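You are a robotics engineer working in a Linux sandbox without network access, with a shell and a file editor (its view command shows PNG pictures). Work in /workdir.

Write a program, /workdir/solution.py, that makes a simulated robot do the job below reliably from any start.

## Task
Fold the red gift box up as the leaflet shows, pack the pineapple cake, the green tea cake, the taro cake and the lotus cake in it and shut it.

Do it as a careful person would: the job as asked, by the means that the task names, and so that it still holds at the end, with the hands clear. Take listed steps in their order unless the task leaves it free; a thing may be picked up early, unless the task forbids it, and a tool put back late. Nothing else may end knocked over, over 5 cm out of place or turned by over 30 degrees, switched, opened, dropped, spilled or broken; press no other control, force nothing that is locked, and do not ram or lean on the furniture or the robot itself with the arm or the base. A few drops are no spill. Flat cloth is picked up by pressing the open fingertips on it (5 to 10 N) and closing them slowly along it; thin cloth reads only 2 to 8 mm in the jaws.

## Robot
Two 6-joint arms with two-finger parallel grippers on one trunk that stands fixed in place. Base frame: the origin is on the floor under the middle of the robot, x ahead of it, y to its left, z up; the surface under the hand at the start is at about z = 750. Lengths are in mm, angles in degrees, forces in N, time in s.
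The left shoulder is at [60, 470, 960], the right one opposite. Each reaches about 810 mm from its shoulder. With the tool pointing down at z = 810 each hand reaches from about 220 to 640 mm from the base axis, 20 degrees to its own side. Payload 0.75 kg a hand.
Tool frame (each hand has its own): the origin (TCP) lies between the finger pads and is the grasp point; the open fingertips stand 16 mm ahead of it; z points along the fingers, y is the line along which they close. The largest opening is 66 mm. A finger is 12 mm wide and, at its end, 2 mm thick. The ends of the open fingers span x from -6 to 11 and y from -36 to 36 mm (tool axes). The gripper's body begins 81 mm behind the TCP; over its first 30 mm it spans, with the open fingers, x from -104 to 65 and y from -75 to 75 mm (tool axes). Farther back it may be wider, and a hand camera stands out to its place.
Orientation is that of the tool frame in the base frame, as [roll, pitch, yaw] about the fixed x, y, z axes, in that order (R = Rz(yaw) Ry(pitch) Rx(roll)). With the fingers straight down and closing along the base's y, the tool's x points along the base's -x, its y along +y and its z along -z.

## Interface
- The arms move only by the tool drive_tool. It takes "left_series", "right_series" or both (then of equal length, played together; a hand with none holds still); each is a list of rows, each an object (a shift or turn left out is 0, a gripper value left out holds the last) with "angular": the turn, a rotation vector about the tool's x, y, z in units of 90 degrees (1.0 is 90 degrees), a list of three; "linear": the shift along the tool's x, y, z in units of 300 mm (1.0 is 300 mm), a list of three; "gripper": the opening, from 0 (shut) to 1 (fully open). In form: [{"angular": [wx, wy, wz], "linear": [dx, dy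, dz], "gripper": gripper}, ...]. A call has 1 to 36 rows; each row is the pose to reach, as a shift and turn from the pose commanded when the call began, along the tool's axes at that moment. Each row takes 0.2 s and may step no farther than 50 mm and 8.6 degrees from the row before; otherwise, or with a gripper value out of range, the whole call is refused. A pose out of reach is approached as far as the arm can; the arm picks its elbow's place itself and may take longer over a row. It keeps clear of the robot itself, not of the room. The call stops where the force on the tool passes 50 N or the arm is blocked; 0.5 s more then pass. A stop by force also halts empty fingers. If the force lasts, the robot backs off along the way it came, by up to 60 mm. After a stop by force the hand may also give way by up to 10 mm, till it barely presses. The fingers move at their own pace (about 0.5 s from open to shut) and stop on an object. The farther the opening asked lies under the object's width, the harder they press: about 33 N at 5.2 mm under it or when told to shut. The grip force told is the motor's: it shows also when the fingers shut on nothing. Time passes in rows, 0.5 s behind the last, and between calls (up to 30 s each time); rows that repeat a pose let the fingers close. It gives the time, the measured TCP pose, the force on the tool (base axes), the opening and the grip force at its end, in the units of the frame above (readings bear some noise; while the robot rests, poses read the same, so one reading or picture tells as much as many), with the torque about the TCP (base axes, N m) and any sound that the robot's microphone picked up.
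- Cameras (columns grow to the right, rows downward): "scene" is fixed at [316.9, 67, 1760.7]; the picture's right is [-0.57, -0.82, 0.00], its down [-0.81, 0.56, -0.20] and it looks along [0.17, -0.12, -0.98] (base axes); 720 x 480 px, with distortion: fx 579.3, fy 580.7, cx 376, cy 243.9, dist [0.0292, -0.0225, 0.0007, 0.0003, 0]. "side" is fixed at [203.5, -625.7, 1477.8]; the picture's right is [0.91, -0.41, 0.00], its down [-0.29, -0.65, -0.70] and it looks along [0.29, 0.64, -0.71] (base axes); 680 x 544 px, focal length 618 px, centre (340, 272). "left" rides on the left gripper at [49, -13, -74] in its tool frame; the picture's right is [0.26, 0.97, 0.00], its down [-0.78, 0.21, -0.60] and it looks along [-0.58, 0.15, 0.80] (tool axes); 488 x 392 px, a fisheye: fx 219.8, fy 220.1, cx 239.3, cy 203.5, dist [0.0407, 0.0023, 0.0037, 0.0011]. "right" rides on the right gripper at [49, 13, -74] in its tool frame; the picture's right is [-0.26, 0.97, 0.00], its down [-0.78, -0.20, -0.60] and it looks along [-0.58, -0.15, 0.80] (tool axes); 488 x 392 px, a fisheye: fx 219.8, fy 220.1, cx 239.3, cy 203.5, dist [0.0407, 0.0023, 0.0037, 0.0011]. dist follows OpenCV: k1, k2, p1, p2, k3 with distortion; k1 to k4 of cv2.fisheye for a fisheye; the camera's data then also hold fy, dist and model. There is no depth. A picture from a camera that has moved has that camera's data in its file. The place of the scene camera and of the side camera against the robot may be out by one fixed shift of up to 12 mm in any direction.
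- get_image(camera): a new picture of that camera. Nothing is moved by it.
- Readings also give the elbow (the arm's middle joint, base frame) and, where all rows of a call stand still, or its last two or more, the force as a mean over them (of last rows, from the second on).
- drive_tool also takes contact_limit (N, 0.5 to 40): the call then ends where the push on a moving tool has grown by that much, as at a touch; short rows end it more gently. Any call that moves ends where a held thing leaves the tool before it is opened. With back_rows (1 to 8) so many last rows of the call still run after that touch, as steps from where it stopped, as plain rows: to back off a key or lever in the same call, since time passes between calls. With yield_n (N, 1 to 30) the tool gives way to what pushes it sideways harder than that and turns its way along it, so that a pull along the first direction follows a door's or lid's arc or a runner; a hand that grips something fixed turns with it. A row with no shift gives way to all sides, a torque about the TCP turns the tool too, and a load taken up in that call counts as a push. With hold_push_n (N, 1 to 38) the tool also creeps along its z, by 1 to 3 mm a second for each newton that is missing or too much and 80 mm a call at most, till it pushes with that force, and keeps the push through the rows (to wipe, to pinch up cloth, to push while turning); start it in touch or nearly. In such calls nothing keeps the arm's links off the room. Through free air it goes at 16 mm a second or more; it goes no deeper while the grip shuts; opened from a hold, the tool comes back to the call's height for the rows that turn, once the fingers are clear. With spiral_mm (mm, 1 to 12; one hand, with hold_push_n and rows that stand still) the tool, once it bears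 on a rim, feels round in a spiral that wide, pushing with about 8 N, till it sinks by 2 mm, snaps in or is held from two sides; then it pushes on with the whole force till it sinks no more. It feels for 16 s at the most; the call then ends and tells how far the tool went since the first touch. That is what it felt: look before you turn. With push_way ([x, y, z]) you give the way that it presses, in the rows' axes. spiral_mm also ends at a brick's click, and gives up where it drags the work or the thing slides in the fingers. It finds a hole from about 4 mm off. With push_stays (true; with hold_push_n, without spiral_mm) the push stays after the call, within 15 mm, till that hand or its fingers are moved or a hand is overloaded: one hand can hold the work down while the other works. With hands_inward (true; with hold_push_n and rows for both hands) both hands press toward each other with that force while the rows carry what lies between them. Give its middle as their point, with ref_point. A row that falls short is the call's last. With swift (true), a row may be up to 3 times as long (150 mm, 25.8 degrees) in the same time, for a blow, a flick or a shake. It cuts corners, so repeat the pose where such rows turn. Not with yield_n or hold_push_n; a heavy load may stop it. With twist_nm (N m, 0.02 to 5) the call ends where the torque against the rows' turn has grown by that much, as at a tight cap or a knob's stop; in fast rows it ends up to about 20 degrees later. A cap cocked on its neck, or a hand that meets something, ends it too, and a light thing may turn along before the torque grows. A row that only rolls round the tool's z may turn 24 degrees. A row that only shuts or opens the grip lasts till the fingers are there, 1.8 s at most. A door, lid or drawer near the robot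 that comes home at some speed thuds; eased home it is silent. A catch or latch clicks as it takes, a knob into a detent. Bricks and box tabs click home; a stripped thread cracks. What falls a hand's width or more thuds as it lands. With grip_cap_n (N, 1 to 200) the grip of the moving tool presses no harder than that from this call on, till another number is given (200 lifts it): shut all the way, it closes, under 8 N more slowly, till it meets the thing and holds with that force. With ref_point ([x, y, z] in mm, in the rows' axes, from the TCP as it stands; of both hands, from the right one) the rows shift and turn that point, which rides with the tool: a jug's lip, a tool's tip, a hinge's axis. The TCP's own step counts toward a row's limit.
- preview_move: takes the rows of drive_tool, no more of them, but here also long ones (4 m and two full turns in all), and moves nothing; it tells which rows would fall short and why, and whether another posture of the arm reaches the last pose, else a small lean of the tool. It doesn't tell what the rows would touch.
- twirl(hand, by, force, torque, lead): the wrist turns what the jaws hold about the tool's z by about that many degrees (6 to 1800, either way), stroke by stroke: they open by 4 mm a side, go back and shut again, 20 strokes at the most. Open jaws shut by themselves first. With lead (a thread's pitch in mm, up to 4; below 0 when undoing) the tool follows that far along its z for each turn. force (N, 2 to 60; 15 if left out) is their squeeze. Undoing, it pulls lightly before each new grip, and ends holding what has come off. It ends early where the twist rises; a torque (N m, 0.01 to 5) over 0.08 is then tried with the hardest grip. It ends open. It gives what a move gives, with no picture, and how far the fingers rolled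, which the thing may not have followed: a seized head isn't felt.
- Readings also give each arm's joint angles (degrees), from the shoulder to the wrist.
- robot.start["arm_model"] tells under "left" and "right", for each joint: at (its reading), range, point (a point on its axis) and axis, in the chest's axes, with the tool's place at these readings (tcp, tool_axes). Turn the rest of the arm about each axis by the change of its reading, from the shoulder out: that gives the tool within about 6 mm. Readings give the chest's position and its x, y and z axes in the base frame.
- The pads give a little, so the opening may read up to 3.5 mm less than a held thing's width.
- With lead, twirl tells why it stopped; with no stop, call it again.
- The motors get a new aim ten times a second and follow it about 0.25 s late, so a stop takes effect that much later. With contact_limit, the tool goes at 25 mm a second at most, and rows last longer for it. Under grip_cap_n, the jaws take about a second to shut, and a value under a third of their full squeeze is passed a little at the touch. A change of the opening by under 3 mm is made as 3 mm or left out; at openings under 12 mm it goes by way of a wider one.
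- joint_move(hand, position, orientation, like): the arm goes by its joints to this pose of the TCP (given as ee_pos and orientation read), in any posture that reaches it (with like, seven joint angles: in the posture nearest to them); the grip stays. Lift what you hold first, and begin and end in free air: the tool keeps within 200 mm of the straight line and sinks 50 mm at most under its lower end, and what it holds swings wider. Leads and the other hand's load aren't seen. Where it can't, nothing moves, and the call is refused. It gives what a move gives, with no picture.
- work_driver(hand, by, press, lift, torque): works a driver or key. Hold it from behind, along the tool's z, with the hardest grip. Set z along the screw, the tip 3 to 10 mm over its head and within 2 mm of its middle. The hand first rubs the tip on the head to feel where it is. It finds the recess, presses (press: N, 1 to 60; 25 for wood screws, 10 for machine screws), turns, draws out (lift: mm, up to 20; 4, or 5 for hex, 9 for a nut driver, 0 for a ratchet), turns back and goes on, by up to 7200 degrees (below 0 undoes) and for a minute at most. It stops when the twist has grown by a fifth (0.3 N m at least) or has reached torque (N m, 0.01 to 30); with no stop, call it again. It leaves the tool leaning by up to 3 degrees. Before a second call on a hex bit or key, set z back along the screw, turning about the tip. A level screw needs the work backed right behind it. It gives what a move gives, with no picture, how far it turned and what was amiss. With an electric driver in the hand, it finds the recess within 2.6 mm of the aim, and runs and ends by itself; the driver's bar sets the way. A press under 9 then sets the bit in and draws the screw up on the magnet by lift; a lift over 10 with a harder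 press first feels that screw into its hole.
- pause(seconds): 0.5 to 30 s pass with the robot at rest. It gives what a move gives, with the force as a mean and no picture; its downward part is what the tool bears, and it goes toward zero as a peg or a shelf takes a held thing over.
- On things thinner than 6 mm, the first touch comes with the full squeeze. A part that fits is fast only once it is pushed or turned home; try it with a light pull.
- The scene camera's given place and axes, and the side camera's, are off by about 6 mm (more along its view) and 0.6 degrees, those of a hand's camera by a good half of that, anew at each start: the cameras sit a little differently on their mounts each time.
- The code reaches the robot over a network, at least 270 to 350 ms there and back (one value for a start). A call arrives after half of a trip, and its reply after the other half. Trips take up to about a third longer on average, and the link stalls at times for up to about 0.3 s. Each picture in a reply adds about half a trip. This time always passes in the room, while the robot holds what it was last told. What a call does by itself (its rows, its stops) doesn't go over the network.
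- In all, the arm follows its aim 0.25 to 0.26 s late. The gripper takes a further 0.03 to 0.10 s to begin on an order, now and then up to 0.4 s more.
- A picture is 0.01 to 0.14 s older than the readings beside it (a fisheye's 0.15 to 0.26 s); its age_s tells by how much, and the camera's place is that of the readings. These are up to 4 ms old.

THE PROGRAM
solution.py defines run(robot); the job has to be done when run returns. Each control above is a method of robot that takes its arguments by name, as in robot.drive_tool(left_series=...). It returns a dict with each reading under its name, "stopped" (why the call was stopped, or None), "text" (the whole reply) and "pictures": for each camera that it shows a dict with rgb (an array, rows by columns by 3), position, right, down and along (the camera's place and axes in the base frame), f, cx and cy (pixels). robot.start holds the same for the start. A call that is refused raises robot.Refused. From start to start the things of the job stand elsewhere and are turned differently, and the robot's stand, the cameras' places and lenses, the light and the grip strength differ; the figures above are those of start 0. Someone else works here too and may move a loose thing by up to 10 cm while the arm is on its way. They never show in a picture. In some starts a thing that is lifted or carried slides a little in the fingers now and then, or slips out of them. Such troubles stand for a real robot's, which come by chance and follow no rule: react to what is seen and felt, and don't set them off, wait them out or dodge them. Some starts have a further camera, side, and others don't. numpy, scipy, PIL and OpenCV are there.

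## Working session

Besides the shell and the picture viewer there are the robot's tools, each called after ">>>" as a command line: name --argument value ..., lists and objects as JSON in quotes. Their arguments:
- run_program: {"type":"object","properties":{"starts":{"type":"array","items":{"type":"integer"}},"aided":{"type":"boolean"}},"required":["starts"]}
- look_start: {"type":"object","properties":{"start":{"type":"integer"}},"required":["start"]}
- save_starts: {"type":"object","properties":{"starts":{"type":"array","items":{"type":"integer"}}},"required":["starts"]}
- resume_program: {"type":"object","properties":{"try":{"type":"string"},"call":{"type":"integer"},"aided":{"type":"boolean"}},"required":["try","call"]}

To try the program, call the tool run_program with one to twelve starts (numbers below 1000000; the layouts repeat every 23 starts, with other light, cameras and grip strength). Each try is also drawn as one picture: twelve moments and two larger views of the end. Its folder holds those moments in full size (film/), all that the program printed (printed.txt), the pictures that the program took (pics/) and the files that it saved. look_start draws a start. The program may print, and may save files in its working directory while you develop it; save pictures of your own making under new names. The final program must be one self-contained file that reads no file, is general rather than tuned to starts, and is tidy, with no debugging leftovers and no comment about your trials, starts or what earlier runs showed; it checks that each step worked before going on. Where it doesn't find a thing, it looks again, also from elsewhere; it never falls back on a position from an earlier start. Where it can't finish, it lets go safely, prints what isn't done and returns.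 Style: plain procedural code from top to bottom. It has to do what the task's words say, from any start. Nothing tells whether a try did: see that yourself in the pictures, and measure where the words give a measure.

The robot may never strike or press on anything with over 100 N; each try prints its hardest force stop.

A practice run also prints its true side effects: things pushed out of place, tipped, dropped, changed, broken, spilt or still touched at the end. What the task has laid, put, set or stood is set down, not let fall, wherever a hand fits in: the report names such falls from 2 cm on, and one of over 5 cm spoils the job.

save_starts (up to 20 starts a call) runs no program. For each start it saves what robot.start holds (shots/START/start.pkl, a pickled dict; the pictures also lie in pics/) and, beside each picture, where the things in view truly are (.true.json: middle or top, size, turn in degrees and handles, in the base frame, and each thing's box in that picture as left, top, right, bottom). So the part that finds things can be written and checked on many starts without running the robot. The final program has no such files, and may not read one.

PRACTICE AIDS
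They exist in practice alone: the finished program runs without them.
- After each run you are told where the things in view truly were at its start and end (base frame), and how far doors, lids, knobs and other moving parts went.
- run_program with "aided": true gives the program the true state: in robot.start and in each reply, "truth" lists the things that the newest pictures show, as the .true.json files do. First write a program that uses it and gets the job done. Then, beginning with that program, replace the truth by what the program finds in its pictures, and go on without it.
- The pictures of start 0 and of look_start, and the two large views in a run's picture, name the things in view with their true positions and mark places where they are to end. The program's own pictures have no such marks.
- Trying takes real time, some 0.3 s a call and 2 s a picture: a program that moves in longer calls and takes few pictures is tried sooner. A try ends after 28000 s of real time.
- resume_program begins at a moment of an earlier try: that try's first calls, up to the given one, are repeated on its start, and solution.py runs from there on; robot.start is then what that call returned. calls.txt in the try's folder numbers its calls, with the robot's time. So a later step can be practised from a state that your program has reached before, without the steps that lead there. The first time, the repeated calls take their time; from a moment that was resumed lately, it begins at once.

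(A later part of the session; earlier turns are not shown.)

```bash
cd /workdir/dev && cat c.py v.py t.py
```

```text
# ---------------------------------------------------------------- seeing

def snap(name):
    """A new picture, with the camera's corrected pose."""
    pic = dict(STATE["robot"].get_image(camera=name)["pictures"][name], name=name)
    pic["pose"] = tip_pose(name) @ ARM[name]["mount"] if name in HANDS else STATE["fixed"][name]
    return pic


def level(x, y, z, yaw):
    return shift(x, y, z) @ turn(2, yaw)


def from_above(pic, image, z, cell):
    """The image laid out on the level plane z: rows along x from 0, columns along y from -750."""
    X, Y = np.meshgrid(np.arange(0, 900, cell), np.arange(-750, 750, cell), indexing="ij")
    at = project(pic, apply(inv(pic["pose"]), np.stack([X, Y, np.full(X.shape, z)], -1))).astype(np.float32)
    return cv2.remap(image, at[..., 0], at[..., 1], cv2.INTER_LINEAR)


def search_blank(pic, z):
    """Rough pose of the flat blank in a picture, and the share of it that is seen red."""
    red, even = redness(pic)
    card = np.where(red > 0.22, 1.0, np.where(even[..., 1] > 0.6, -1.0, 0.0)).astype(np.float32)
    plan = from_above(pic, card, z + CARD, 4.0)
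    best = (-np.inf, None)
    for yaw in np.radians(np.arange(0, 360, 3)):
        shape = np.zeros((151, 151), np.float32)
        for panel in PANELS.values():
            corners = np.array(panel[4]) @ turn(2, yaw)[:2, :2].T / 4 + 75
            cv2.fillPoly(shape, [np.round(corners[:, ::-1] * 8).astype(np.int32)], 1, shift=3)
        score = cv2.filter2D(plan, -1, 2 * shape - cv2.dilate(shape, np.ones((7, 7))), borderType=cv2.BORDER_CONSTANT)
        i, j = np.unravel_index(np.argmax(score), score.shape)
        if score[i, j] / shape.sum() > best[0]:
            best = (score[i, j] / shape.sum(), level(4.0 * i, 4.0 * j - 750, z, yaw))
    return best


def fit_view(pic, view, reaches):
    """Pose of the flat blank in the camera's axes, and how firmly the picture fixes it; None if it doesn't fit."""
    for reach in reaches:
        _, P, pixels, normals, _ = silhouette(pic, view, FLAT)
        gap = find_edges(pic, pixels, normals, reach) if len(P) else np.zeros(0)
        seen = np.isfinite(gap)
        if seen.sum() < 50:
            return None
        P, normals, goal = P[seen], normals[seen], (pixels + normals * gap[:, None])[seen]
        for _ in range(4):
            misses = [np.sum((project(pic, apply(view @ twist(v), P)) - goal) * normals, 1)
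                      for v in np.vstack([np.zeros(6), 1e-4 * np.eye(6)])]
            J = (np.array(misses[1:]) - misses[0]).T / 1e-4
            weight = 1 / (1 + (5 * misses[0] / reach) ** 2)
            firmness = J.T @ (J * weight[:, None]) + np.diag([0.01] * 3 + [100] * 3)
            view = view @ twist(-np.linalg.solve(firmness, J.T @ (weight * misses[0])))
    return (view, firmness) if np.median(np.abs(misses[0])) < 0.45 else None


def calibrate():
    """Fit joint offsets, camera mounts and the blank's places to all pictures of the flat blank."""
    views, places = STATE["views"], STATE["places"]
    rigid = np.r_[1, 1, 1, np.radians([1, 1, 1])]
    spreads = {"table": np.array([30.0])}
    for hand in HANDS:
        spreads[hand, "offsets"] = np.radians([1.5, 0.7, 1, 3, 3, 2])
        spreads[hand, "mount"] = rigid * [3, 3, 3, 0.5, 0.5, 0.3]
        spreads[hand, "base"] = rigid * [1.5, 1.5, 1.5, 0.25, 0.25, 0.1]
    spreads.update({name: rigid * [8, 8, 12, 0.7, 0.7, 0.7] for name in STATE["fixed"]})
    spreads.update({i: np.array([30, 30, 0.1]) for i in range(len(places))})
    cuts = np.cumsum([len(v) for v in spreads.values()])

    def unpack(x):
        return {key: part * spreads[key] for key, part in zip(spreads, np.split(x, cuts[:-1]))}

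    def place(p, i):
        return places[i] @ level(p[i][0], p[i][1], p["table"][0], p[i][2])

    def camera(p, pic):
        name = pic["name"]
        if name not in HANDS:
            return camera_pose(pic) @ twist(p[name])
        return (base(p, name) @ links(name, pic["q"] + p[name, "offsets"])[6] @ TIP @ twist(p[name, "mount"])
                @ ARM[name]["given_mount"])

    def base(p, hand):
        return shift(60, 470 * SIDE[hand], 900) @ twist(p[hand, "base"]) @ shift(-60, -470 * SIDE[hand], -900)

    def misfit(x, fits):
        p = unpack(x)
        return np.concatenate([x] + [root @ untwist(inv(view) @ inv(camera(p, pic)) @ place(p, pic["place"]))
                                     for pic, view, root in fits])

    x = np.zeros(cuts[-1])
    for wide in (True, False):
        fits, p = [], unpack(x)
        for pic in views:
            reaches = (36, 30, 24, 18, 12, 8, 5, 3) if wide and pic["name"] in HANDS else (10, 6, 3, 3)
            fit = fit_view(pic, inv(camera(p, pic)) @ place(p, pic["place"]), reaches)
            if fit:
                doubt = 0.3 * np.linalg.inv(fit[1]) + np.diag((rigid * [0.4, 0.4, 0.4, 0.08, 0.08, 0.08]) ** 2)
                fits.append((pic, fit[0], np.linalg.cholesky(np.linalg.inv(doubt)).T))
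        result = least_squares(misfit, x, args=(fits,), loss="soft_l1", f_scale=2.5, max_nfev=12)
        x = result.x
    p = unpack(x)
    for hand in HANDS:
        arm = ARM[hand]
        arm.update(base=base(p, hand), offsets=p[hand, "offsets"], mount=twist(p[hand, "mount"]) @ arm["given_mount"])
        arm["aim"] = tip_pose(hand, arm["wanted"])
    for pic in views:
        if pic["name"] not in HANDS:
            STATE["fixed"][pic["name"]] = camera(p, pic)
    places[:] = [place(p, i) for i in range(len(places))]
    STATE["box"] = places[-1]
    good = np.abs(result.fun[len(x):].reshape(-1, 6)).max(1) < 5
    return {name: sum(ok for ok, fit in zip(good, fits) if fit[0]["name"] == name) for name in HANDS + tuple(STATE["fixed"])}


LOOKS = [[-8, 45, 48, -14, 86, -72], [12, 27, 88, -41, 64, -56], [4, 13, 105, -52, 53, -17], [-5, 20, 90, -6, 72, -27],
         [0, 14, 113, 24, 30, 10], [0, 33, 72, 23, 81, 37], [-2, 40, 54, 27, 59, 112], [-14, 28, 93, 60, 35, 104]]


def survey():
    """Take pictures of the flat blank with every camera, and calibrate on them."""
    STATE.setdefault("places", []).append(STATE["box"])
    place = len(STATE["places"]) - 1
    STATE["views"] += [dict(snap(name), place=place) for name in STATE["fixed"]]
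    middle = apply(STATE["box"], [0, 35, 0])
    for hand in HANDS:
        waist = np.arctan2(470 - SIDE[hand] * middle[1], middle[0] - 60)
        for posture in LOOKS:
            rows = swing(hand, np.radians(posture) + [waist, 0, 0, 0, 0, 0], 66)
            send({hand: rows + rows[-1:] * 2})
            STATE["views"].append(dict(snap(hand), place=place, q=ARM[hand]["q"]))
        send({hand: swing(hand, HOME)})
    return calibrate()


def votes(pic):
    """+1 where the picture shows red card, -1 where it shows the table, 0 elsewhere; at half size."""
    if "votes" not in pic:
        red, even = redness(pic)
        pic["votes"] = np.where(red > 0.22, 1, np.where(even[..., 1] > 0.5, -1, 0)).astype(np.float32)[::2, ::2]
    return pic["votes"]


OUTLINES = {name: np.vstack([np.linspace(a, b, 1 + int(np.linalg.norm(np.subtract(b, a)) / 30), endpoint=False)
                             for a, b in zip(panel[4], panel[4][1:] + panel[4][:1])]) for name, panel in PANELS.items()}


def overlap(pics, box, folds):
    """How well the model covers the red in the pictures, and no table."""
    frames = panel_frames(folds)
    points = np.vstack([apply(box @ frames[name], np.c_[P, np.full(len(P), CARD / 2)]) for name, P in OUTLINES.items()])
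    cuts = np.cumsum([len(P) for P in OUTLINES.values()])[:-1]
    score = 0.0
    for pic in pics:
        mask = np.zeros(votes(pic).shape, np.uint8)
        for part in np.split(np.round(project(pic, apply(inv(pic["pose"]), points)) * 4).astype(np.int32), cuts):
            cv2.fillPoly(mask, [part], 1, shift=3)
        score += votes(pic)[mask > 0].sum() / max((votes(pic) > 0).sum(), 1000)
    return score / len(pics)


def fit_edges(pics, box, folds, names):
    """Refine the box's place and the named folds on the card's outline."""
    folds = dict(folds)
    spread = np.r_[10, 10, 0.1, [8.0] * len(names)]
    for reach in (8, 5, 3):
        marks = []
        for pic in pics:
            panel, P, pixels, normals, _ = silhouette(pic, inv(pic["pose"]) @ box, folds)
            gap = find_edges(pic, pixels, normals, reach) if len(P) else np.zeros(0)
            seen = np.isfinite(gap)
            index = [list(PANELS).index(name) for name in panel[seen]]
            marks.append((pic, index, np.c_[P[seen], np.ones(seen.sum())], normals[seen], (pixels + normals * gap[:, None])[seen]))

        def misses(x):
            x = x * spread
            frames = np.array(list(panel_frames({**folds, **{n: folds[n] + d for n, d in zip(names, x[3:])}}).values()))
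            return np.concatenate([np.sum((project(pic, np.einsum("nij,nj->ni", (inv(pic["pose"]) @ box @ level(x[0], x[1], 0, x[2]) @ frames)[index], P))
                                           - goal) * normals, 1) for pic, index, P, normals, goal in marks])

        x = np.zeros(len(spread))
        first = misses(x)
        J = np.array([misses(step) - first for step in 1e-3 * np.eye(len(x))]).T / 1e-3
        for _ in range(6):
            weight = 1 / (1 + (4 * (first + J @ x) / reach) ** 2)
            firmness = 0.25 * J.T @ (J * weight[:, None]) + np.eye(len(x))
            x = -np.linalg.solve(firmness, 0.25 * J.T @ (weight * first))
        x = x * spread
        box = box @ level(x[0], x[1], 0, x[2])
        folds.update({n: folds[n] + d for n, d in zip(names, x[3:])})
    return box, folds


RANGES = {"front": (0, 108), "back": (0, 108), "lid": (-84, 96), "tuck": (-48, 108), "outer": (0, 96), "top": (0, 96),
          "inner": (0, 96), "fear": (-60, 108), "bear": (-60, 108), "wing": (-24, 108)}


def climb(pics, box, folds, step):
    """Shift and turn the model by steps for as long as it fits the better for it."""
    for _ in range(12):
        tries = [box] + [box @ level(x, y, 0, w / 150) for x, y, w in step * np.vstack([np.eye(3), -np.eye(3)])]
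        best = np.argmax([overlap(pics, T, folds) for T in tries])
        if best == 0:
            break
        box = tries[best]
    return box


def fit_box(pics, box, groups):
    """Bring the model into line with the pictures; each group names folds that are searched for together."""
    def search(names, ranges):
        old, trust = [folds[name] for name in names], [5e-4 if name == "tuck" else 2e-5 for name in names]
        best = max(itertools.product(*ranges),
                   key=lambda new: overlap(pics, box, {**folds, **dict(zip(names, new))}) - np.abs(np.subtract(new, old)) @ trust)
        folds.update(zip(names, best))

    folds = dict(STATE["folds"])
    for step in (12, 6, 3):
        for names in map(str.split, groups):
            if step > 3:
                search(names, [np.arange(*RANGES[name.strip("+-")], 6.0 * len(names)) for name in names])
            else:
                search(names[-1:], [np.arange(*RANGES[names[-1].strip("+-")], 4.0)])
            if step < 12:
                search(names, [folds[name] + np.arange(-6, 7, 3) for name in names])
        box = climb(pics, box, folds, step)
    box, folds = fit_edges(pics, box, folds, sorted(STATE["loose"]))
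    return overlap(pics, box, folds), box, folds


def update_box(pics, groups):
    """Fit the box where it should be; if it fits poorly there, search for it all round."""
    STATE["loose"].update(*map(str.split, groups))
    fit = fit_box(pics, STATE["box"], groups)
    if fit[0] < 0.78:
        folds = STATE["folds"]
        starts = [climb(pics, climb(pics, STATE["box"] @ turn(2, yaw), folds, 48), folds, 24) for yaw in np.radians(range(0, 360, 30))]
        starts.sort(key=lambda T: -overlap(pics, T, folds))
        elsewhere = max((fit_box(pics, T, groups) for T in starts[:3]), key=FIRST)
        if elsewhere[0] > fit[0] + 0.02:
            fit = elsewhere
    STATE["box"], STATE["folds"] = fit[1:]
    return fit[0]


# ---------------------------------------------------------------- placing the hands

UP, AHEAD = np.array([0, 0, 1.0]), np.array([1.0, 0, 0])


def axes(z, x):
    z = unit(z)
    y = unit(np.cross(z, x))
    return np.c_[np.cross(y, z), y, z]


def tool(p, z, x):
    return STATE["box"] @ pose(axes(z, x), p)


HAND_CORNERS = np.array([(x, s * y, z) for s in (1, -1) for x, y, z in
                         ((-30, 75, -97), (22, 75, -97), (-107, 22, -108), (-107, 22, -152), (63, 26, -85), (0, 36, 0))])


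def reachable(hand, T):
    """Whether the arm gets there, with the hand clear of the robot's own platform."""
    corners = apply(T, HAND_CORNERS)
    if np.any((corners[:, 0] < 224) & (corners[:, 2] < 860)):
        return False
    try:
        return joints_for(hand, T)[4] > np.radians(15)
    except Trouble:
        return False


def leaning(hand, p, least=20, trail=(0, 0, 0)):
    """A fingertip pose at p with the hand leaning to its own side, as little as the reach allows, and toward trail."""
    for tilt in range(least, 56, 5):
        for ahead in (0, 0.2, 0.4):
            T = pose(axes(np.subtract([ahead, -SIDE[hand] * np.tan(np.radians(tilt)), -1], trail), -AHEAD), p)
            if T[2, 2] < -0.67 and reachable(hand, shift(8, -8 * SIDE[hand], -5) @ T) and reachable(hand, shift(0, 0, 40) @ T):
                return T
    return None


def watching(hand):
    """A posture beside the box from which the hand's camera sees all of it."""
    middle = STATE["box"][:3, 3]
    eye = np.array([middle[0] - 30, middle[1] + 230 * SIDE[hand], middle[2] + 270])
    view = axes(middle + [0, 0, 30] - eye, -SIDE[hand] * AHEAD)
    return joints_for(hand, pose(view, eye) @ turn(0, np.radians(-12)) @ inv(ARM[hand]["mount"]))


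def stand_aside():
    rows = {hand: swing(hand, watching(hand), 66) for hand in HANDS}
    send({hand: rows[hand] + rows[hand][-1:] for hand in HANDS})
    for hand in HANDS:
        if ARM[hand]["guessed"]:
            jump(hand, watching(hand))


def look(*groups):
    """Stand aside, take a picture with every camera, and bring the model of the box up to date."""
    if not attempt(stand_aside):
        stand_aside()
    STATE["pics"] = [snap(name) for name in HANDS + tuple(STATE["fixed"])]
    return update_box(STATE["pics"], groups)


def find_table(pics):
    """Map how far each place lies inside the table's edge."""
    z = STATE["box"][2, 3]
    pale = sum(from_above(pic, np.float32(redness(pic)[1].min(2) > 0.6), z, 5.0) for pic in pics)
    plan = cv2.morphologyEx(np.uint8(pale > 1.5), cv2.MORPH_OPEN, np.ones((7, 7)))
    hull = cv2.fillConvexPoly(np.zeros_like(plan), cv2.convexHull(cv2.findNonZero(plan)), 1)
    STATE["table"] = 5.0 * cv2.distanceTransform(hull, cv2.DIST_L2, 5)


def on_table(p, margin):
    return STATE["table"][np.clip(p[0] / 5, 0, 179).astype(int), np.clip(p[1] / 5 + 150, 0, 299).astype(int)] >= margin


def folding_place():
    """Where the box stands while its sides are folded: between the arms, with its lid toward the robot."""
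    return level(max(407, STATE["bench"][0, 3]), 0, STATE["box"][2, 3], np.pi / 2)


MIDDLE = shift(0, 42, 0)


def drag_blank(goal):
    """Drag the flat blank toward a pose, with the fingertips of both hands pressed on it."""
    spots = [(u, v) for v, wide in ((-80, 110), (-30, 180), (30, 180), (80, 110), (130, 70), (175, 100), (235, 50))
             for u in np.linspace(-wide, wide, 1 + wide // 20)]
    start = STATE["box"] @ MIDDLE
    way = untwist(inv(start) @ goal @ MIDDLE)
    for share in (1, 0.7, 0.5, 0.35, 0.2):
        path = [start @ twist(way * share * t) @ inv(MIDDLE) for t in np.linspace(0, 1, 7)]
        tracks = [np.array([apply(T, [u, v, CARD + 1]) for T in path]) for u, v in spots]
        tracks = [P for P in tracks if all(295 < p[0] < max(goal[0, 3] + 160, start[0, 3] + 60) and on_table(p, 20) for p in P)]
        usable = [[P for P in tracks if all(leaning(hand, p) is not None for p in P)] for hand in HANDS]
        pairs = [(np.min(P[:, 1] - Q[:, 1]), P, Q) for P in usable[0] for Q in usable[1]]
        apart, *pair = max(pairs, key=lambda pair: pair[0], default=[0])
        if apart > 170:
            break
    else:
        raise Trouble("the flat box can't be reached with both hands")
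    poses = {hand: [leaning(hand, p) for p in P] for hand, P in zip(HANDS, pair)}
    send({hand: swing(hand, joints_for(hand, shift(0, 0, 40) @ poses[hand][0]), 0) for hand in HANDS})
    send({hand: route(hand, poses[hand][:1], 50) + route(hand, poses[hand][:1], force=-8 * UP) for hand in HANDS})
    send({hand: [(command_for(hand, blend(A, B, t), 2 * unit(B[:3, 3] - A[:3, 3]) - 8 * UP), 0)
                 for A, B in zip(poses[hand], poses[hand][1:]) for t in (0.33, 0.67, 1)] for hand in HANDS}, contact_limit=30)
    send({hand: route(hand, [poses[hand][-1]]) + route(hand, [shift(0, 0, 40) @ poses[hand][-1]]) for hand in HANDS})
    STATE["box"] = path[-1]


def make_pushes():
    """Strokes of a fingertip against the blank's edge: its track, and the shift and turn of the blank's middle.

    Places are complex numbers in the blank's own axes; each stroke has nine steps."""
    half = [(2, -96, 70), (45, -107, 90), (95, -104, 90), (122, -96, 120), (135, -75, 180), (137, -57, 135), (175, -49, 90),
            (200, -28, 180), (200, 28, 180), (175, 49, 270), (137, 57, 225), (135, 75, 180), (110, 135, 150), (120, 171, 180),
            (100, 197, 250), (81, 208, 220), (72, 228, 180), (30, 258, 270)]
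    pushes = []
    for u, v, inward in half + [(-u, v, 180 - inward) for u, v, inward in half]:
        for slant, length in itertools.product((-15, 0.5, 15), (20, 35, 55, 80, 110, 150)):
            normal, way = np.exp(1j * np.radians([inward, inward + slant]))
            lever = complex(u, v - 42) - 4 * normal
            spin = (np.conj(lever) * way).imag / 135 ** 2
            turns = np.exp(1j * spin * np.linspace(0, length, 9) / abs(way + 1j * spin * lever))
            shifts = way * (turns - 1) / (1j * spin)
            pushes.append([shifts + turns * lever - 9 * normal * (np.arange(9) == 0), shifts, turns])
    return np.transpose(pushes, (1, 0, 2))


PUSHES = make_pushes()
CORNERS = np.array([complex(u, v - 42) for outline in OUTLINES.values() for u, v in outline if np.hypot(u, v - 42) > 165])


def rate_pushes(place, facing, goal, farthest):
    """For each stroke from a pose of the blank: how far from the goal it ends, its hand, its track and its end."""
    track, middle, turns = place + facing * PUSHES[0], place + facing * PUSHES[1], facing * PUSHES[2]
    aim = np.clip(middle[:, -1].real, STATE["nearest"], goal[0, 3]) + 1j * goal[1, 3]
    miss = np.hypot(np.abs(middle[:, -1] - aim), 200 * np.angle(turns[:, -1] / complex(*goal[:2, 0])))
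    miss += 2 * np.maximum(0, STATE["nearest"] - middle[:, -1].real)
    free = on_table((track.real, track.imag), 15) & (track.real > 292) & (track.real < farthest + 150)
    free &= on_table((middle.real, middle.imag), np.linspace(15, 45, 9)) & (middle.real < farthest + 20)
    for top, _ in STATE["cakes"].values():
        cake = (complex(*top[:2, 3]) - middle[:, 2::2]) / turns[:, 2::2]
        free[:, 2::2] &= np.abs(cake[..., None] - CORNERS).min(2) > 45
        free &= np.abs(track - complex(*top[:2, 3])) > 60
    ease = []
    for hand in HANDS:
        ray = track - complex(60, 470 * SIDE[hand])
        outward = np.diff(np.abs(ray)) / np.abs(np.diff(ray))
        ease.append(np.minimum(0.6 - outward.max(1), (680 - np.abs(ray).max(1)) / 200))
    miss[~free.all(1) | (np.max(ease, 0) < 0)] = np.inf
    return miss, np.argmax(ease, 0), track, middle[:, -1], turns[:, -1]


def push_blank(goal):
    """Push the flat blank by its edge toward a pose, with the first of the few strokes that lead nearest.

    The fingertips trail behind the hand, so that they don't wedge against the table."""
    start, goal = STATE["box"] @ MIDDLE, goal @ MIDDLE
    farthest = max(start[0, 3], goal[0, 3] + 25)
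    miss, hands, tracks, places, facings = rate_pushes(complex(*start[:2, 3]), complex(*start[:2, 0]), goal, farthest)
    plans = beam = [(miss[i], i, places[i], facings[i]) for i in np.argsort(miss)[:max(1, np.isfinite(miss).sum())]]
    for toll in (14, 24, 32):
        longer = []
        for _, first, *end in beam:
            further, _, _, *ends = rate_pushes(*end, goal, farthest)
            longer += [(further[i] + toll, first, ends[0][i], ends[1][i]) for i in np.argsort(further)[:6]]
        beam = sorted(longer, key=FIRST)[:100]
        plans = plans + beam
    strokes = list(dict.fromkeys(plan[1] for plan in sorted(plans, key=lambda plan: plan[0] + 0.1 * miss[plan[1]])))
    for best, trail in itertools.product(strokes[:12], (0.4, 0.2, 0)):
        hand = HANDS[hands[best]]
        points = np.array([(p.real, p.imag, start[2, 3]) for p in tracks[best]])
        way = unit(points[-1] - points[0])
        poses = [leaning(hand, p, 0, trail * way) for p in points]
        if np.isfinite(miss[best]) and all(T is not None for T in poses):
            break
    else:
        raise Trouble("the flat box is out of reach")
    poses = [shift(0, 0, 5 * abs(T[2, 0]) - 1) @ T for T in poses]
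    send({hand: swing(hand, joints_for(hand, shift(0, 0, 40) @ poses[0]), 0), other(hand): swing(other(hand), HOME)})
    move(hand, poses[0], speed=40, force=-1.5 * UP)
    move(hand, *poses, speed=25, force=1.5 * (way - UP), contact_limit=20)
    move(hand, shift(0, 0, 40) @ poses[-1])
    STATE["box"] = level(places[best].real, places[best].imag, start[2, 3], np.angle(facings[best])) @ inv(MIDDLE)
```

```bash
cd /workdir/dev && cat s.py
```

```text
# ---------------------------------------------------------------- folding

def other(hand):
    return HANDS[hand == "left"]


def go(hand, T, grip=None):
    """Swing the hand through the air to a pose."""
    send({hand: swing(hand, joints_for(hand, T), grip)})


def touching(hand, point, tilt, box=None):
    """The fingertips at a point in the box's frame, with the hand leaning to its own side."""
    T = leaning(hand, apply(STATE["box"] if box is None else box, point), tilt)
    if T is None:
        raise Trouble("the box is out of reach")
    return T


def hold(hand, u, v, tilt=25):
    """Press the card onto the table with the shut fingertips."""
    T = touching(hand, [u, v, CARD + 1.5], tilt)
    go(hand, shift(0, 0, 80) @ T, 0)
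    send({hand: route(hand, [shift(0, 0, 10) @ T]) + route(hand, [T], 25) + route(hand, [T], force=-23 * UP)})


def let_go(hand, height=80):
    send({hand: route(hand, [ARM[hand]["aim"]]) + route(hand, [shift(0, 0, height) @ ARM[hand]["aim"]])})


def step_back(hand):
    if ARM[hand]["aim"][2, 3] < STATE["box"][2, 3] + 80:
        let_go(hand)
    send({hand: swing(hand, HOME, 66)})


def crease(name, along=0.0):
    """Frame on the table under a crease of the flat blank, with x toward the flap's free edge."""
    _, axis, sense, at, _ = PANELS[name]
    return STATE["box"] @ (level(at, along, 0, np.pi * (sense > 0)) if axis else level(along, at, 0, sense * np.pi / 2))


def beside(frame, x, z, tilt, grip=0):
    """The hand, leaning away from a crease by tilt, with the inner edge of its lower fingertip at x, z."""
    T = frame @ shift(x, 0, z) @ turn(1, np.radians(tilt)) @ shift(-grip / 2, 0, 0)
    return T @ pose(axes(-UP, [0, -np.sign(frame[0, 1]), 0]), np.zeros(3))


def pry(hand, frame, length, angle):
    """Lift a flap that lies flat: a fingertip presses on its cut edge and carries that round the crease.

    The other hand, which holds the box down, leans against that push."""
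    def play(stops):
        send({hand: [(command_for(hand, beside(frame, x, z, 9, 66), force), 66) for x, z, force in stops],
              holder: [(command_for(holder, ARM[holder]["aim"], -0.75 * (force @ out) * out - 24 * UP), 0) for _, _, force in stops]})

    out, push, holder = frame[:3, 0], 9 + 200 / length, other(hand)
    go(hand, beside(frame, length + 3, 60, 9, 66), 66)
    move(hand, beside(frame, length + 3, 8, 9, 66))
    settle(hand)
    move(hand, beside(frame, length + 3, -1.5, 9, 66), speed=20, force=-3 * UP)
    for depth in (0, 0.7, 1.4, 2):
        play(3 * [(length - depth, depth - 1.5, -push * out - 2 * UP)])
        if (tip_pose(hand) - beside(frame, length, 0, 9, 66))[:3, 3] @ out < 1:
            break
    stops = [(length - x, z, -push * out - press * UP) for x, z, press in np.linspace((depth, depth - 1.5, 2), (2, 3, 0), 8)]
    for a in np.radians(angle) * np.array([0.07, 0.13, 0.22, 0.33, 0.46, 0.6, 0.74, 0.88, 1, 1]):
        c, s, radius = np.cos(a), np.sin(a), length - np.interp(a, [0, 0.2, 0.5, 1.1], [2, 3.5, 3.5, 1])
        stops.append((radius * c, radius * s, -(push - 1) * (c * out + s * UP) + min(200, 1000 * a) / length * (c * UP - s * out)))
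    play(stops + [((length + gap) * c, (length + gap) * s, 0 * UP) for gap in (7, 15)])
    let_go(hand, 40)


def push_over(frame, length, angle):
    """Where the shut fingertips keep a flap at an angle: under its edge at first, then on its face."""
    tilt = np.interp(angle, [30, 80], [45, 30])
    a, t = np.radians(angle), np.radians(tilt)
    under = np.clip((100 - tilt - angle) / 30, 0, 1)
    x, z = np.array([np.cos(a), np.sin(a)]) * (length - 10 * (1 - under)) + 3 * np.array([np.sin(a), -0.6 * np.cos(a)])
    return beside(frame, x - 14 * under * np.sin(t) + 3 * under, max(2.5, z + CARD / 2 - 14 * under * np.cos(t)), tilt)


def scoop(hand, frame, length, start, end):
    """Get the fingertips under a flap that is off the table, push it up and over to an angle, and ease it back."""
    out, rows = frame[:3, 0], []
    T = shift(*(22 * out)) @ push_over(frame, length, start - 3)
    go(hand, shift(0, 0, 60) @ T, 0)
    move(hand, T)
    settle(hand, 2)
    for a in np.linspace(start, end, 22):
        push = np.interp(a, [30, 140, 170], [160, 220, 480]) / length * (np.cos(np.radians(a)) * UP - np.sin(np.radians(a)) * out)
        rows.append((command_for(hand, push_over(frame, length, a), push - np.interp(a, [30, 70], [200, 0]) / length * out), 0))
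    send({hand: 2 * rows[:1] + rows + rows[-1:]})
    move(hand, *[push_over(frame, length, a) for a in np.linspace(end, 0.4 * end, 8)])
    move(hand, ARM[hand]["aim"] @ shift(0, 0, -60))


def pinching(name, point, way, **folds):
    """The fingertips on either face of a panel at a point of it, having come from its edge along way."""
    T = STATE["box"] @ panel_frames({**STATE["folds"], **folds})[name] @ shift(*point, CARD / 2)
    z = T[:3, :2] @ way
    x = np.cross(T[:3, 2], z)
    return pose(axes(z, -x * np.sign(x[0])), T[:3, 3])


def press_back_wall(hand, s):
    """Work the back wall up and right over, with the lid as its lever."""
    def at(back, slope):
        return pinching("lid", (0, 183), (0, -1), back=back, lid=slope - back)

    back = STATE["folds"]["back"]
    slope = back + STATE["folds"]["lid"]
    T = at(back, max(slope, 38))
    outside, inside = (pose(T[:3, :3], pinching("lid", (0, v), (0, -1))[:3, 3]) for v in (285, 245))
    hold(other(hand), 40 * s, -14, 15)
    go(hand, shift(0, 0, 60) @ outside, 66)
    move(hand, outside, inside, T)
    move(hand, grip=0)
    path = [(back, max(slope, 38))] + [step for step in ((45, 55), (70, 55), (120, 48), (170, 62)) if back < step[0]]
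    rows = []
    for a in np.linspace(back, 172, 23):
        push = np.interp(a, [0, 60, 140, 170], [2, 7, 8, 13]) * (np.cos(np.radians(a)) * UP - np.sin(np.radians(a)) * STATE["box"][:3, 1])
        rows.append((command_for(hand, at(a, np.interp(a, *zip(*path))), push), 0))
    send({hand: rows + rows[-1:]})
    move(hand, *[at(a, np.interp(a, [90, 170], [40, 62])) for a in np.linspace(172, 90, 8)])
    move(hand, grip=66)
    move(hand, ARM[hand]["aim"] @ shift(0, 0, -110))
    let_go(other(hand))


def lift_front_wall(hand, s):
    """Press the raised lid down, which tips the rest of the light blank up; take the front wall there, and crease it."""
    presser, folds = other(hand), STATE["folds"]
    lids = [panel_frames({name: share * angle for name, angle in folds.items()})["lid"] for share in np.linspace(1.3, 0.15, 6)]
    path = [touching(presser, apply(lid, [0, 180, CARD]), 15) for lid in lids]
    arc = [pinching("front", (28 * s, -84), (0, 1), front=a) for a in np.linspace(35, 85, 6)]
    T = pose(arc[0][:3, :3], apply(STATE["box"], [28 * s, -76, 2.4 * (folds["back"] + folds["lid"])]))
    send({presser: swing(presser, joints_for(presser, shift(0, 0, 30) @ path[0]), 0), hand: swing(hand, joints_for(hand, T @ shift(0, 0, -80)), 66)})
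    move(presser, *path, speed=40)
    move(hand, T)
    move(hand, grip=0)
    move(presser, *path[::-1], shift(0, 0, 60) @ path[0])
    move(hand, *arc, speed=60, force=-4 * UP)
    move(hand, *arc[::-1])
    release(hand)


def raise_lid(hand):
    """Crease the lid so that it stays off the table."""
    hold(other(hand), 0, 75)
    if STATE["folds"]["lid"] < 4:
        pry(hand, crease("lid"), 151, 70)
    else:
        scoop(hand, crease("lid"), 151, STATE["folds"]["lid"], 75)
    let_go(other(hand))


def press_front_wall(hand, s):
    hold(other(hand), 28 * s, 22, 40)
    scoop(hand, crease("front", 28 * s), 53, STATE["folds"]["front"], 165)
    let_go(other(hand))


def turn_box(goal):
    """Take the box by its front wall, drawing that upright, and slide it round on the table to a pose."""
    start = STATE["box"] @ shift(0, -34 * np.cos(np.radians(STATE["folds"]["front"])), 0)
    angle = untwist(inv(start) @ goal)[5]
    path = [shift(*(t * (goal - start)[:3, 3])) @ start @ turn(2, t * angle) for t in np.linspace(0, 1, 13)]
    choices = []
    for hand, u, slant, flip in itertools.product(HANDS, (0, -30, 30), (0, -0.25, 0.25, -0.5, 0.5), (1, -1)):
        grasp = pose(axes([slant, 0.035, -1], [flip, 0, 0]), [u, -54.7, 21.5])
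        if all(reachable(hand, T @ grasp @ shift(0, 0, z)) for T in path for z in (3, -70)):
            wrist = max(abs(joints_for(hand, T @ grasp)[5]) for T in path)
            choices.append((abs(u) / 60 + abs(slant) + wrist, hand, grasp))
    if not choices:
        raise Trouble("the box can't be turned from here")
    hand, grasp = min(choices, key=FIRST)[1:]
    go(hand, start @ grasp @ shift(0, 0, -70), 36)
    move(hand, start @ grasp)
    move(hand, grip=0)
    slide_box(hand, grasp, path)
    release(hand)


def fold_ear(hand, name):
    """Sweep an ear of a standing wall inward with the fingertips, far enough that it stays square."""
    s, end = -PANELS[name][2], 1 if name[0] == "b" else -1
    toward = -STATE["box"][0, :3]

    def at(angle, radius=38):
        F = panel_frames({**STATE["folds"], name: angle})[name]
        p = apply(F, [s * (85 + radius), end * 69, -np.interp(angle, [0, 90], [8, 4])])
        lean = [-s * np.interp(angle, [30, 130], [0.8, 0.5]), end * np.interp(angle, [70, 150], [0, 0.35]), -1]
        return tool([p[0], p[1], 14], lean, toward), STATE["box"][:3, :3] @ F[:3, 2]

    start = STATE["folds"][name] - 25
    go(hand, at(start, 65)[0] @ shift(0, 0, -90), 0)
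    move(hand, at(start, 65)[0], at(start)[0])
    rows = []
    for angle in np.linspace(start, 152, 24):
        T, push = at(angle)
        rows.append((command_for(hand, T, 2 * push), 0))
    send({hand: rows})
    move(hand, at(140)[0], at(120)[0], at(100)[0], shift(0, 0, 70) @ at(90)[0])
    STATE["folds"][name] = 88


def rolling(hand, n, keys):
    """Commands that lead the inner fingertip over the inner wall. Keys: fold angles, place on it, tilt, opening and forces."""
    s = -PANELS["outer" + n][2]
    frame = crease("outer" + n, 20)
    rows = []
    for A, B in zip(keys, keys[1:]):
        for outer, top, inner, radius, off, tilt, grip, push, drag in np.linspace(A, B, 7)[1:]:
            F = panel_frames({**FLAT, "outer" + n: outer, "top" + n: top, "inner" + n: inner})["inner" + n]
            x, _, z = apply(inv(frame) @ STATE["box"] @ F, [s * (148 + radius), 0, -off])
            rows.append((command_for(hand, beside(frame, x, z, tilt, -grip), (STATE["box"] @ F)[:3, :3] @ [s * drag, 0, push]), grip))
    return rows


def raise_side(hand, n):
    """Get the shut fingertips well under a side's lifted end, and push the side up against the ears."""
    frame = crease("outer" + n, 20)
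    go(hand, beside(frame, 125, 80, 45), 0)
    move(hand, beside(frame, 125, 18, 45))
    keys = 2 * [[STATE["folds"][name + n] for name in ("outer", "top", "inner")] + [45, 6, 45, 0, 0, 0]]
    keys += [[8, 6, 44, 26, 2, 45, 0, 2, 0], [45, 10, 46, 24, 2, 35, 0, 2, 0], [92, 12, 55, 28, 2, 20, 0, 2, 0],
             [92, 15, 70, 32, 2, 20, 0, 2, 0], [40, 8, 30, 32, 8, 35, 0, 0, 0]]
    send({hand: rolling(hand, n, keys)})
    move(hand, ARM[hand]["aim"] @ shift(0, 0, -50))


def lift_side(hand, n):
    """Take a side whose inner wall stands steeply by that wall, and draw it up against the ears."""
    def at(*angles):
        return pinching("inner" + n, (176 * SIDE[hand], 20), (-SIDE[hand], 0), **dict(zip(names, angles)))

    names = [name + n for name in ("outer", "top", "inner")]
    outer, top, inner = (STATE["folds"][name] for name in names)
    start = np.array([outer, top, max(inner, 46 - outer - top)])
    go(hand, shift(0, 0, 40) @ at(*start) @ shift(0, 0, -50), 50)
    move(hand, at(*start) @ shift(0, 0, -40), at(*start))
    move(hand, grip=0)
    move(hand, *[at(*angles) for angles in np.linspace(start, (92, 0, 0), 10)], speed=60, force=2 * UP)
    move(hand, at(70, 0, 15), at(46, 0, 28), speed=60)
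    release(hand, 50)


def roll_side(hand, n, held=True):
    """One finger rolls a side's inner wall over the ears while the other scoops its outer wall upright; then they squeeze."""
    outer = STATE["folds"]["outer" + n]
    go(hand, beside(crease("outer" + n, 20), 135, 80, 45), 44)
    rows = rolling(hand, n, [
        [outer, 0, 90 - outer, 45, 65, 45, 44, 0, 0], [outer, 0, 90 - outer, 20, 35, 45, 44, 0, 0],
        [outer, 0, 90 - outer, 20, 2, 45, 44, 0, 0], [75, 5, 55, 12, 2, 52, 52, 2, 0], [88, 12, 62, 22, 2, 52, 50, 2, 1],
        [90, 15, 80, 32, 2, 30, 42, 2, 1], [90, 20, 110, 40, 1, 10, 40, 2, 0], [90, 40, 120, 40, 0, 5, 24, 2, 2],
        [90, 55, 120, 40, 0, 0, 12, 0, 2]])
    send({hand: rows[:11]})
    if not held:
        hold_ears(other(hand), "+-"[n == "+"])
    send({hand: rows[11:]})
    move(hand, grip=0)
    if not 7 < STATE["reply"][hand + "_grip_width"] < 24:
        raise Trouble("the side wall isn't in the fingers")
    STATE["folds"].update({name + n: 90 for name in ("outer", "top", "inner", "fear", "bear")})


def tip_side(hand, n, grasp, angle, press, **options):
    """Tip the jaws that squeeze a side wall: inward they draw its inner wall down, outward they lift it."""
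    corner, a = crease("outer" + n) @ shift(0, 0, 54), np.radians(angle)
    T = corner @ turn(1, -a) @ shift(-22 * np.sin(a), 0, 0) @ inv(corner) @ STATE["box"] @ grasp
    move(hand, T if reachable(hand, T) else ARM[hand]["aim"], speed=25, force=-press * UP, **options)


def way_round(hand, grasp, press):
    """Poses by which the hand can slide the box round till the other hand reaches a pose on it."""
    start, side, path = STATE["box"], SIDE[hand], []
    for angle in np.radians(range(0, 170, 8)):
        T = shift(min(1, angle) * (max(365, STATE["bench"][0, 3] - 30) - start[0, 3]), 0, 0) @ start @ turn(2, -side * angle)
        aside = next((y for y in range(0, 200, 5) if reachable(hand, shift(3, side * (y - 3), 3) @ T @ grasp)), 200)
        path.append(shift(0, side * aside, 0) @ T)
        if reachable(other(hand), shift(12, 12 * side, -6) @ path[-1] @ press):
            return path
    raise Trouble("the side wall can't be turned to the other hand")


def slide_box(hand, grasp, path):
    move(hand, *[shift(0, 0, 1) @ T @ grasp for T in path], speed=90)
    settle(hand, 2)
    STATE["box"] = path[-1]


def press_fold(hand, n, grasp):
    """Turn the squeezed side wall toward the other arm, which lays its fingers on the wall's top and presses it home."""
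    press = pose(axes([-0.79 * SIDE[hand], 0.43, -0.43], -UP), [82 * SIDE[hand], -37, 67]) @ shift(0, 0, 10)
    presser, path = other(hand), way_round(hand, grasp, press)
    slide_box(hand, grasp, path)
    tip_side(hand, n, grasp, 13, 6)
    T = STATE["box"] @ press
    aside = shift(0, 60 * SIDE[presser], 10) @ T @ shift(0, 0, -25)
    go(presser, aside, 0)
    move(presser, shift(0, 0, 10) @ T)
    settle(presser)
    for push, grip, squeeze, pull in ((15, 0, 14, 6), (28, 0, 10, 6), (30, 15, 10, 0), (36, 0, 200, 22), (38, 15, 200, 0), (40, 0, 200, 22)):
        if not STATE["heard"]:
            move(presser, T, speed=25, force=-push * UP)
            tip_side(hand, n, grasp, 13, pull, grip=grip, grip_cap_n=squeeze)
    grasp[2, 3] = (tip_pose(hand) - STATE["box"])[2, 3] + 1
    if STATE["heard"]:
        move(hand, grip=28)
        move(presser, force=-30 * UP)
    move(presser, T)
    move(presser, shift(0, 0, 10) @ T, aside)
    send({presser: swing(presser, HOME, 66)})
    tip_side(hand, n, grasp, 0, 0)
    move(hand, grip=0, grip_cap_n=16)
    slide_box(hand, grasp, path[::-1])


def latch_side(hand, n):
    """Rock the squeezed side wall till its tabs stand over their slots and click in; where that fails, press them in."""
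    def rock(*stops):
        for angle, press in stops:
            if not STATE["heard"]:
                tip_side(hand, n, grasp, angle, press)
        if STATE["heard"]:
            move(hand, grip=40)
        tip_side(hand, n, grasp, 0, 0)

    helper, grasp = other(hand), inv(STATE["box"]) @ ARM[hand]["aim"]
    grasp[::2, 3] = 85 * SIDE[hand], (tip_pose(hand) - STATE["box"])[2, 3]
    rock((8, 10), (-3, 0), (8, 14), (14, 15), (19, 16), (23, 16))
    if not STATE["heard"] and STATE["folds"]["outer" + "+-"[n == "+"]] < 80:
        spread_walls(helper)
        step_back(helper)
        rock((8, 14), (14, 15), (19, 16), (23, 16))
    if not STATE["heard"]:
        press_fold(hand, n, grasp)
    if not STATE["heard"]:
        hold(helper, -38 * SIDE[hand], -18, 20)
    release(hand, 60)
    step_back(helper)


def press_tops():
    """Lay the fingers across the tops of both side walls and press them home."""
    poses = {hand: tool([80 * s, 0, 63], [-0.87 * s, 0, -0.5], -UP) @ shift(0, 0, 14) for hand, s in SIDE.items()}
    send({hand: swing(hand, joints_for(hand, shift(0, 0, 30) @ T), 0) for hand, T in poses.items()})
    send({hand: route(hand, [T], 30) + route(hand, [T], force=-15 * UP) + 3 * route(hand, [T], force=-31 * UP)[-1:] for hand, T in poses.items()})
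    send({hand: route(hand, [T]) + route(hand, [shift(0, 0, 40) @ T]) for hand, T in poses.items()})


def bring(goal):
    """Take the finished tray between the fingertips of both hands, and slide it to a pose."""
    def rows(hand, box, u, z, push):
        return route(hand, [touching(hand, [u * SIDE[hand], 0, z], 40, box)], 60, force=-push * SIDE[hand] * box[:3, 0])

    start = STATE["box"]
    send({hand: swing(hand, joints_for(hand, touching(hand, [125 * SIDE[hand], 0, 60], 40)), 0) for hand in HANDS})
    for stop in ((start, 100, 25, 0), (start, 90, 25, 0), (start, 90, 25, 7), (blend(start, goal, 0.5), 90, 25, 7), (goal, 90, 25, 7),
                 (goal, 92, 25, 0), (goal, 125, 45, 0)):
        send({hand: rows(hand, *stop) for hand in HANDS})
    STATE["box"] = goal


def hold_ears(hand, n):
    """Press a fingertip on the slope of each ear, which draws the ears' walls in till the ears meet the floor, and holds the box."""
    def at(share):
        goal = {"front": 96, "back": 96, "fear" + n: 93, "bear" + n: 93}
        frames = panel_frames({name: now + share * (goal.get(name, now) - now) for name, now in folds.items()})
        a, b = (apply(frames[ear + n], [121 * SIDE[hand], v, CARD / 2]) for ear, v in (("fear", -96.6), ("bear", 96.6)))
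        T = tool((a + b) / 2, np.cross(b - a, [1, 0, -0.18 * SIDE[hand]]), np.cross(UP, b - a) * SIDE[hand])
        return T, min(np.linalg.norm(b - a) - 4, 66)

    folds = STATE["folds"]
    folds.update({ear + n: min(folds[ear + n] - 2, 82) for ear in ("fear", "bear")})
    folds["front"] = folds["back"] = (folds["front"] + folds["back"]) / 2
    T, grip = at(0)
    go(hand, shift(0, 0, 50) @ T, grip)
    move(hand, shift(0, 0, 6) @ T)
    settle(hand)
    move(hand, T, speed=20, force=-3 * UP)
    push = -2.5 * SIDE[hand] * STATE["box"][:3, 0] - 14 * UP
    send({hand: [(command_for(hand, T, push), grip) for T, grip in map(at, np.r_[0, np.linspace(0, 1, 12), 1, 1])]})
    folds.update(front=87, back=87)


def spread_walls(hand):
    """Open the fingers on the floor, so that their backs ease out a wall that leans in under the side wall's top."""
    T = tool([38 * SIDE[hand], 0, CARD + 2], [-0.27 * SIDE[hand], 0, -1], -SIDE[hand] * AHEAD)
    let_go(hand, 22)
    move(hand, shift(0, 0, 58) @ T, shift(0, 0, 8) @ T, grip=24)
    settle(hand)
    move(hand, T, speed=25, force=-3 * UP)
    move(hand, force=-15 * UP)
    move(hand, grip=63, force=-15 * UP)
    move(hand, grip=24)


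def square_walls(hand, n):
    """One hand holds its side upright, which steadies the box and guides the ears there, while the other takes hold of the far ears."""
    def at(outer):
        return pinching("outer" + n, (131 * SIDE[hand], 0), (-SIDE[hand], 0), **{"outer" + n: outer})

    tips = at(STATE["folds"]["outer" + n])[:3, 3]
    edge = pinching("inner" + n, (199 * SIDE[hand], 0), (-SIDE[hand], 0))[:3, 3]
    T = pose(axes(tips - edge, -AHEAD), tips)
    go(hand, T @ shift(0, 0, -100), 50)
    move(hand, T)
    move(hand, grip=0)
    move(hand, at(70), at(80), at(86), speed=50, force=-5 * UP)
    hold_ears(other(hand), "+-"[n == "+"])
    move(hand, grip=44)
    move(hand, at(75) @ shift(0, 0, -20), T @ shift(0, 0, -85))


def release(hand, grip=30):
    move(hand, grip=grip)
    move(hand, ARM[hand]["aim"] @ shift(0, 0, -65), grip_cap_n=200)
```

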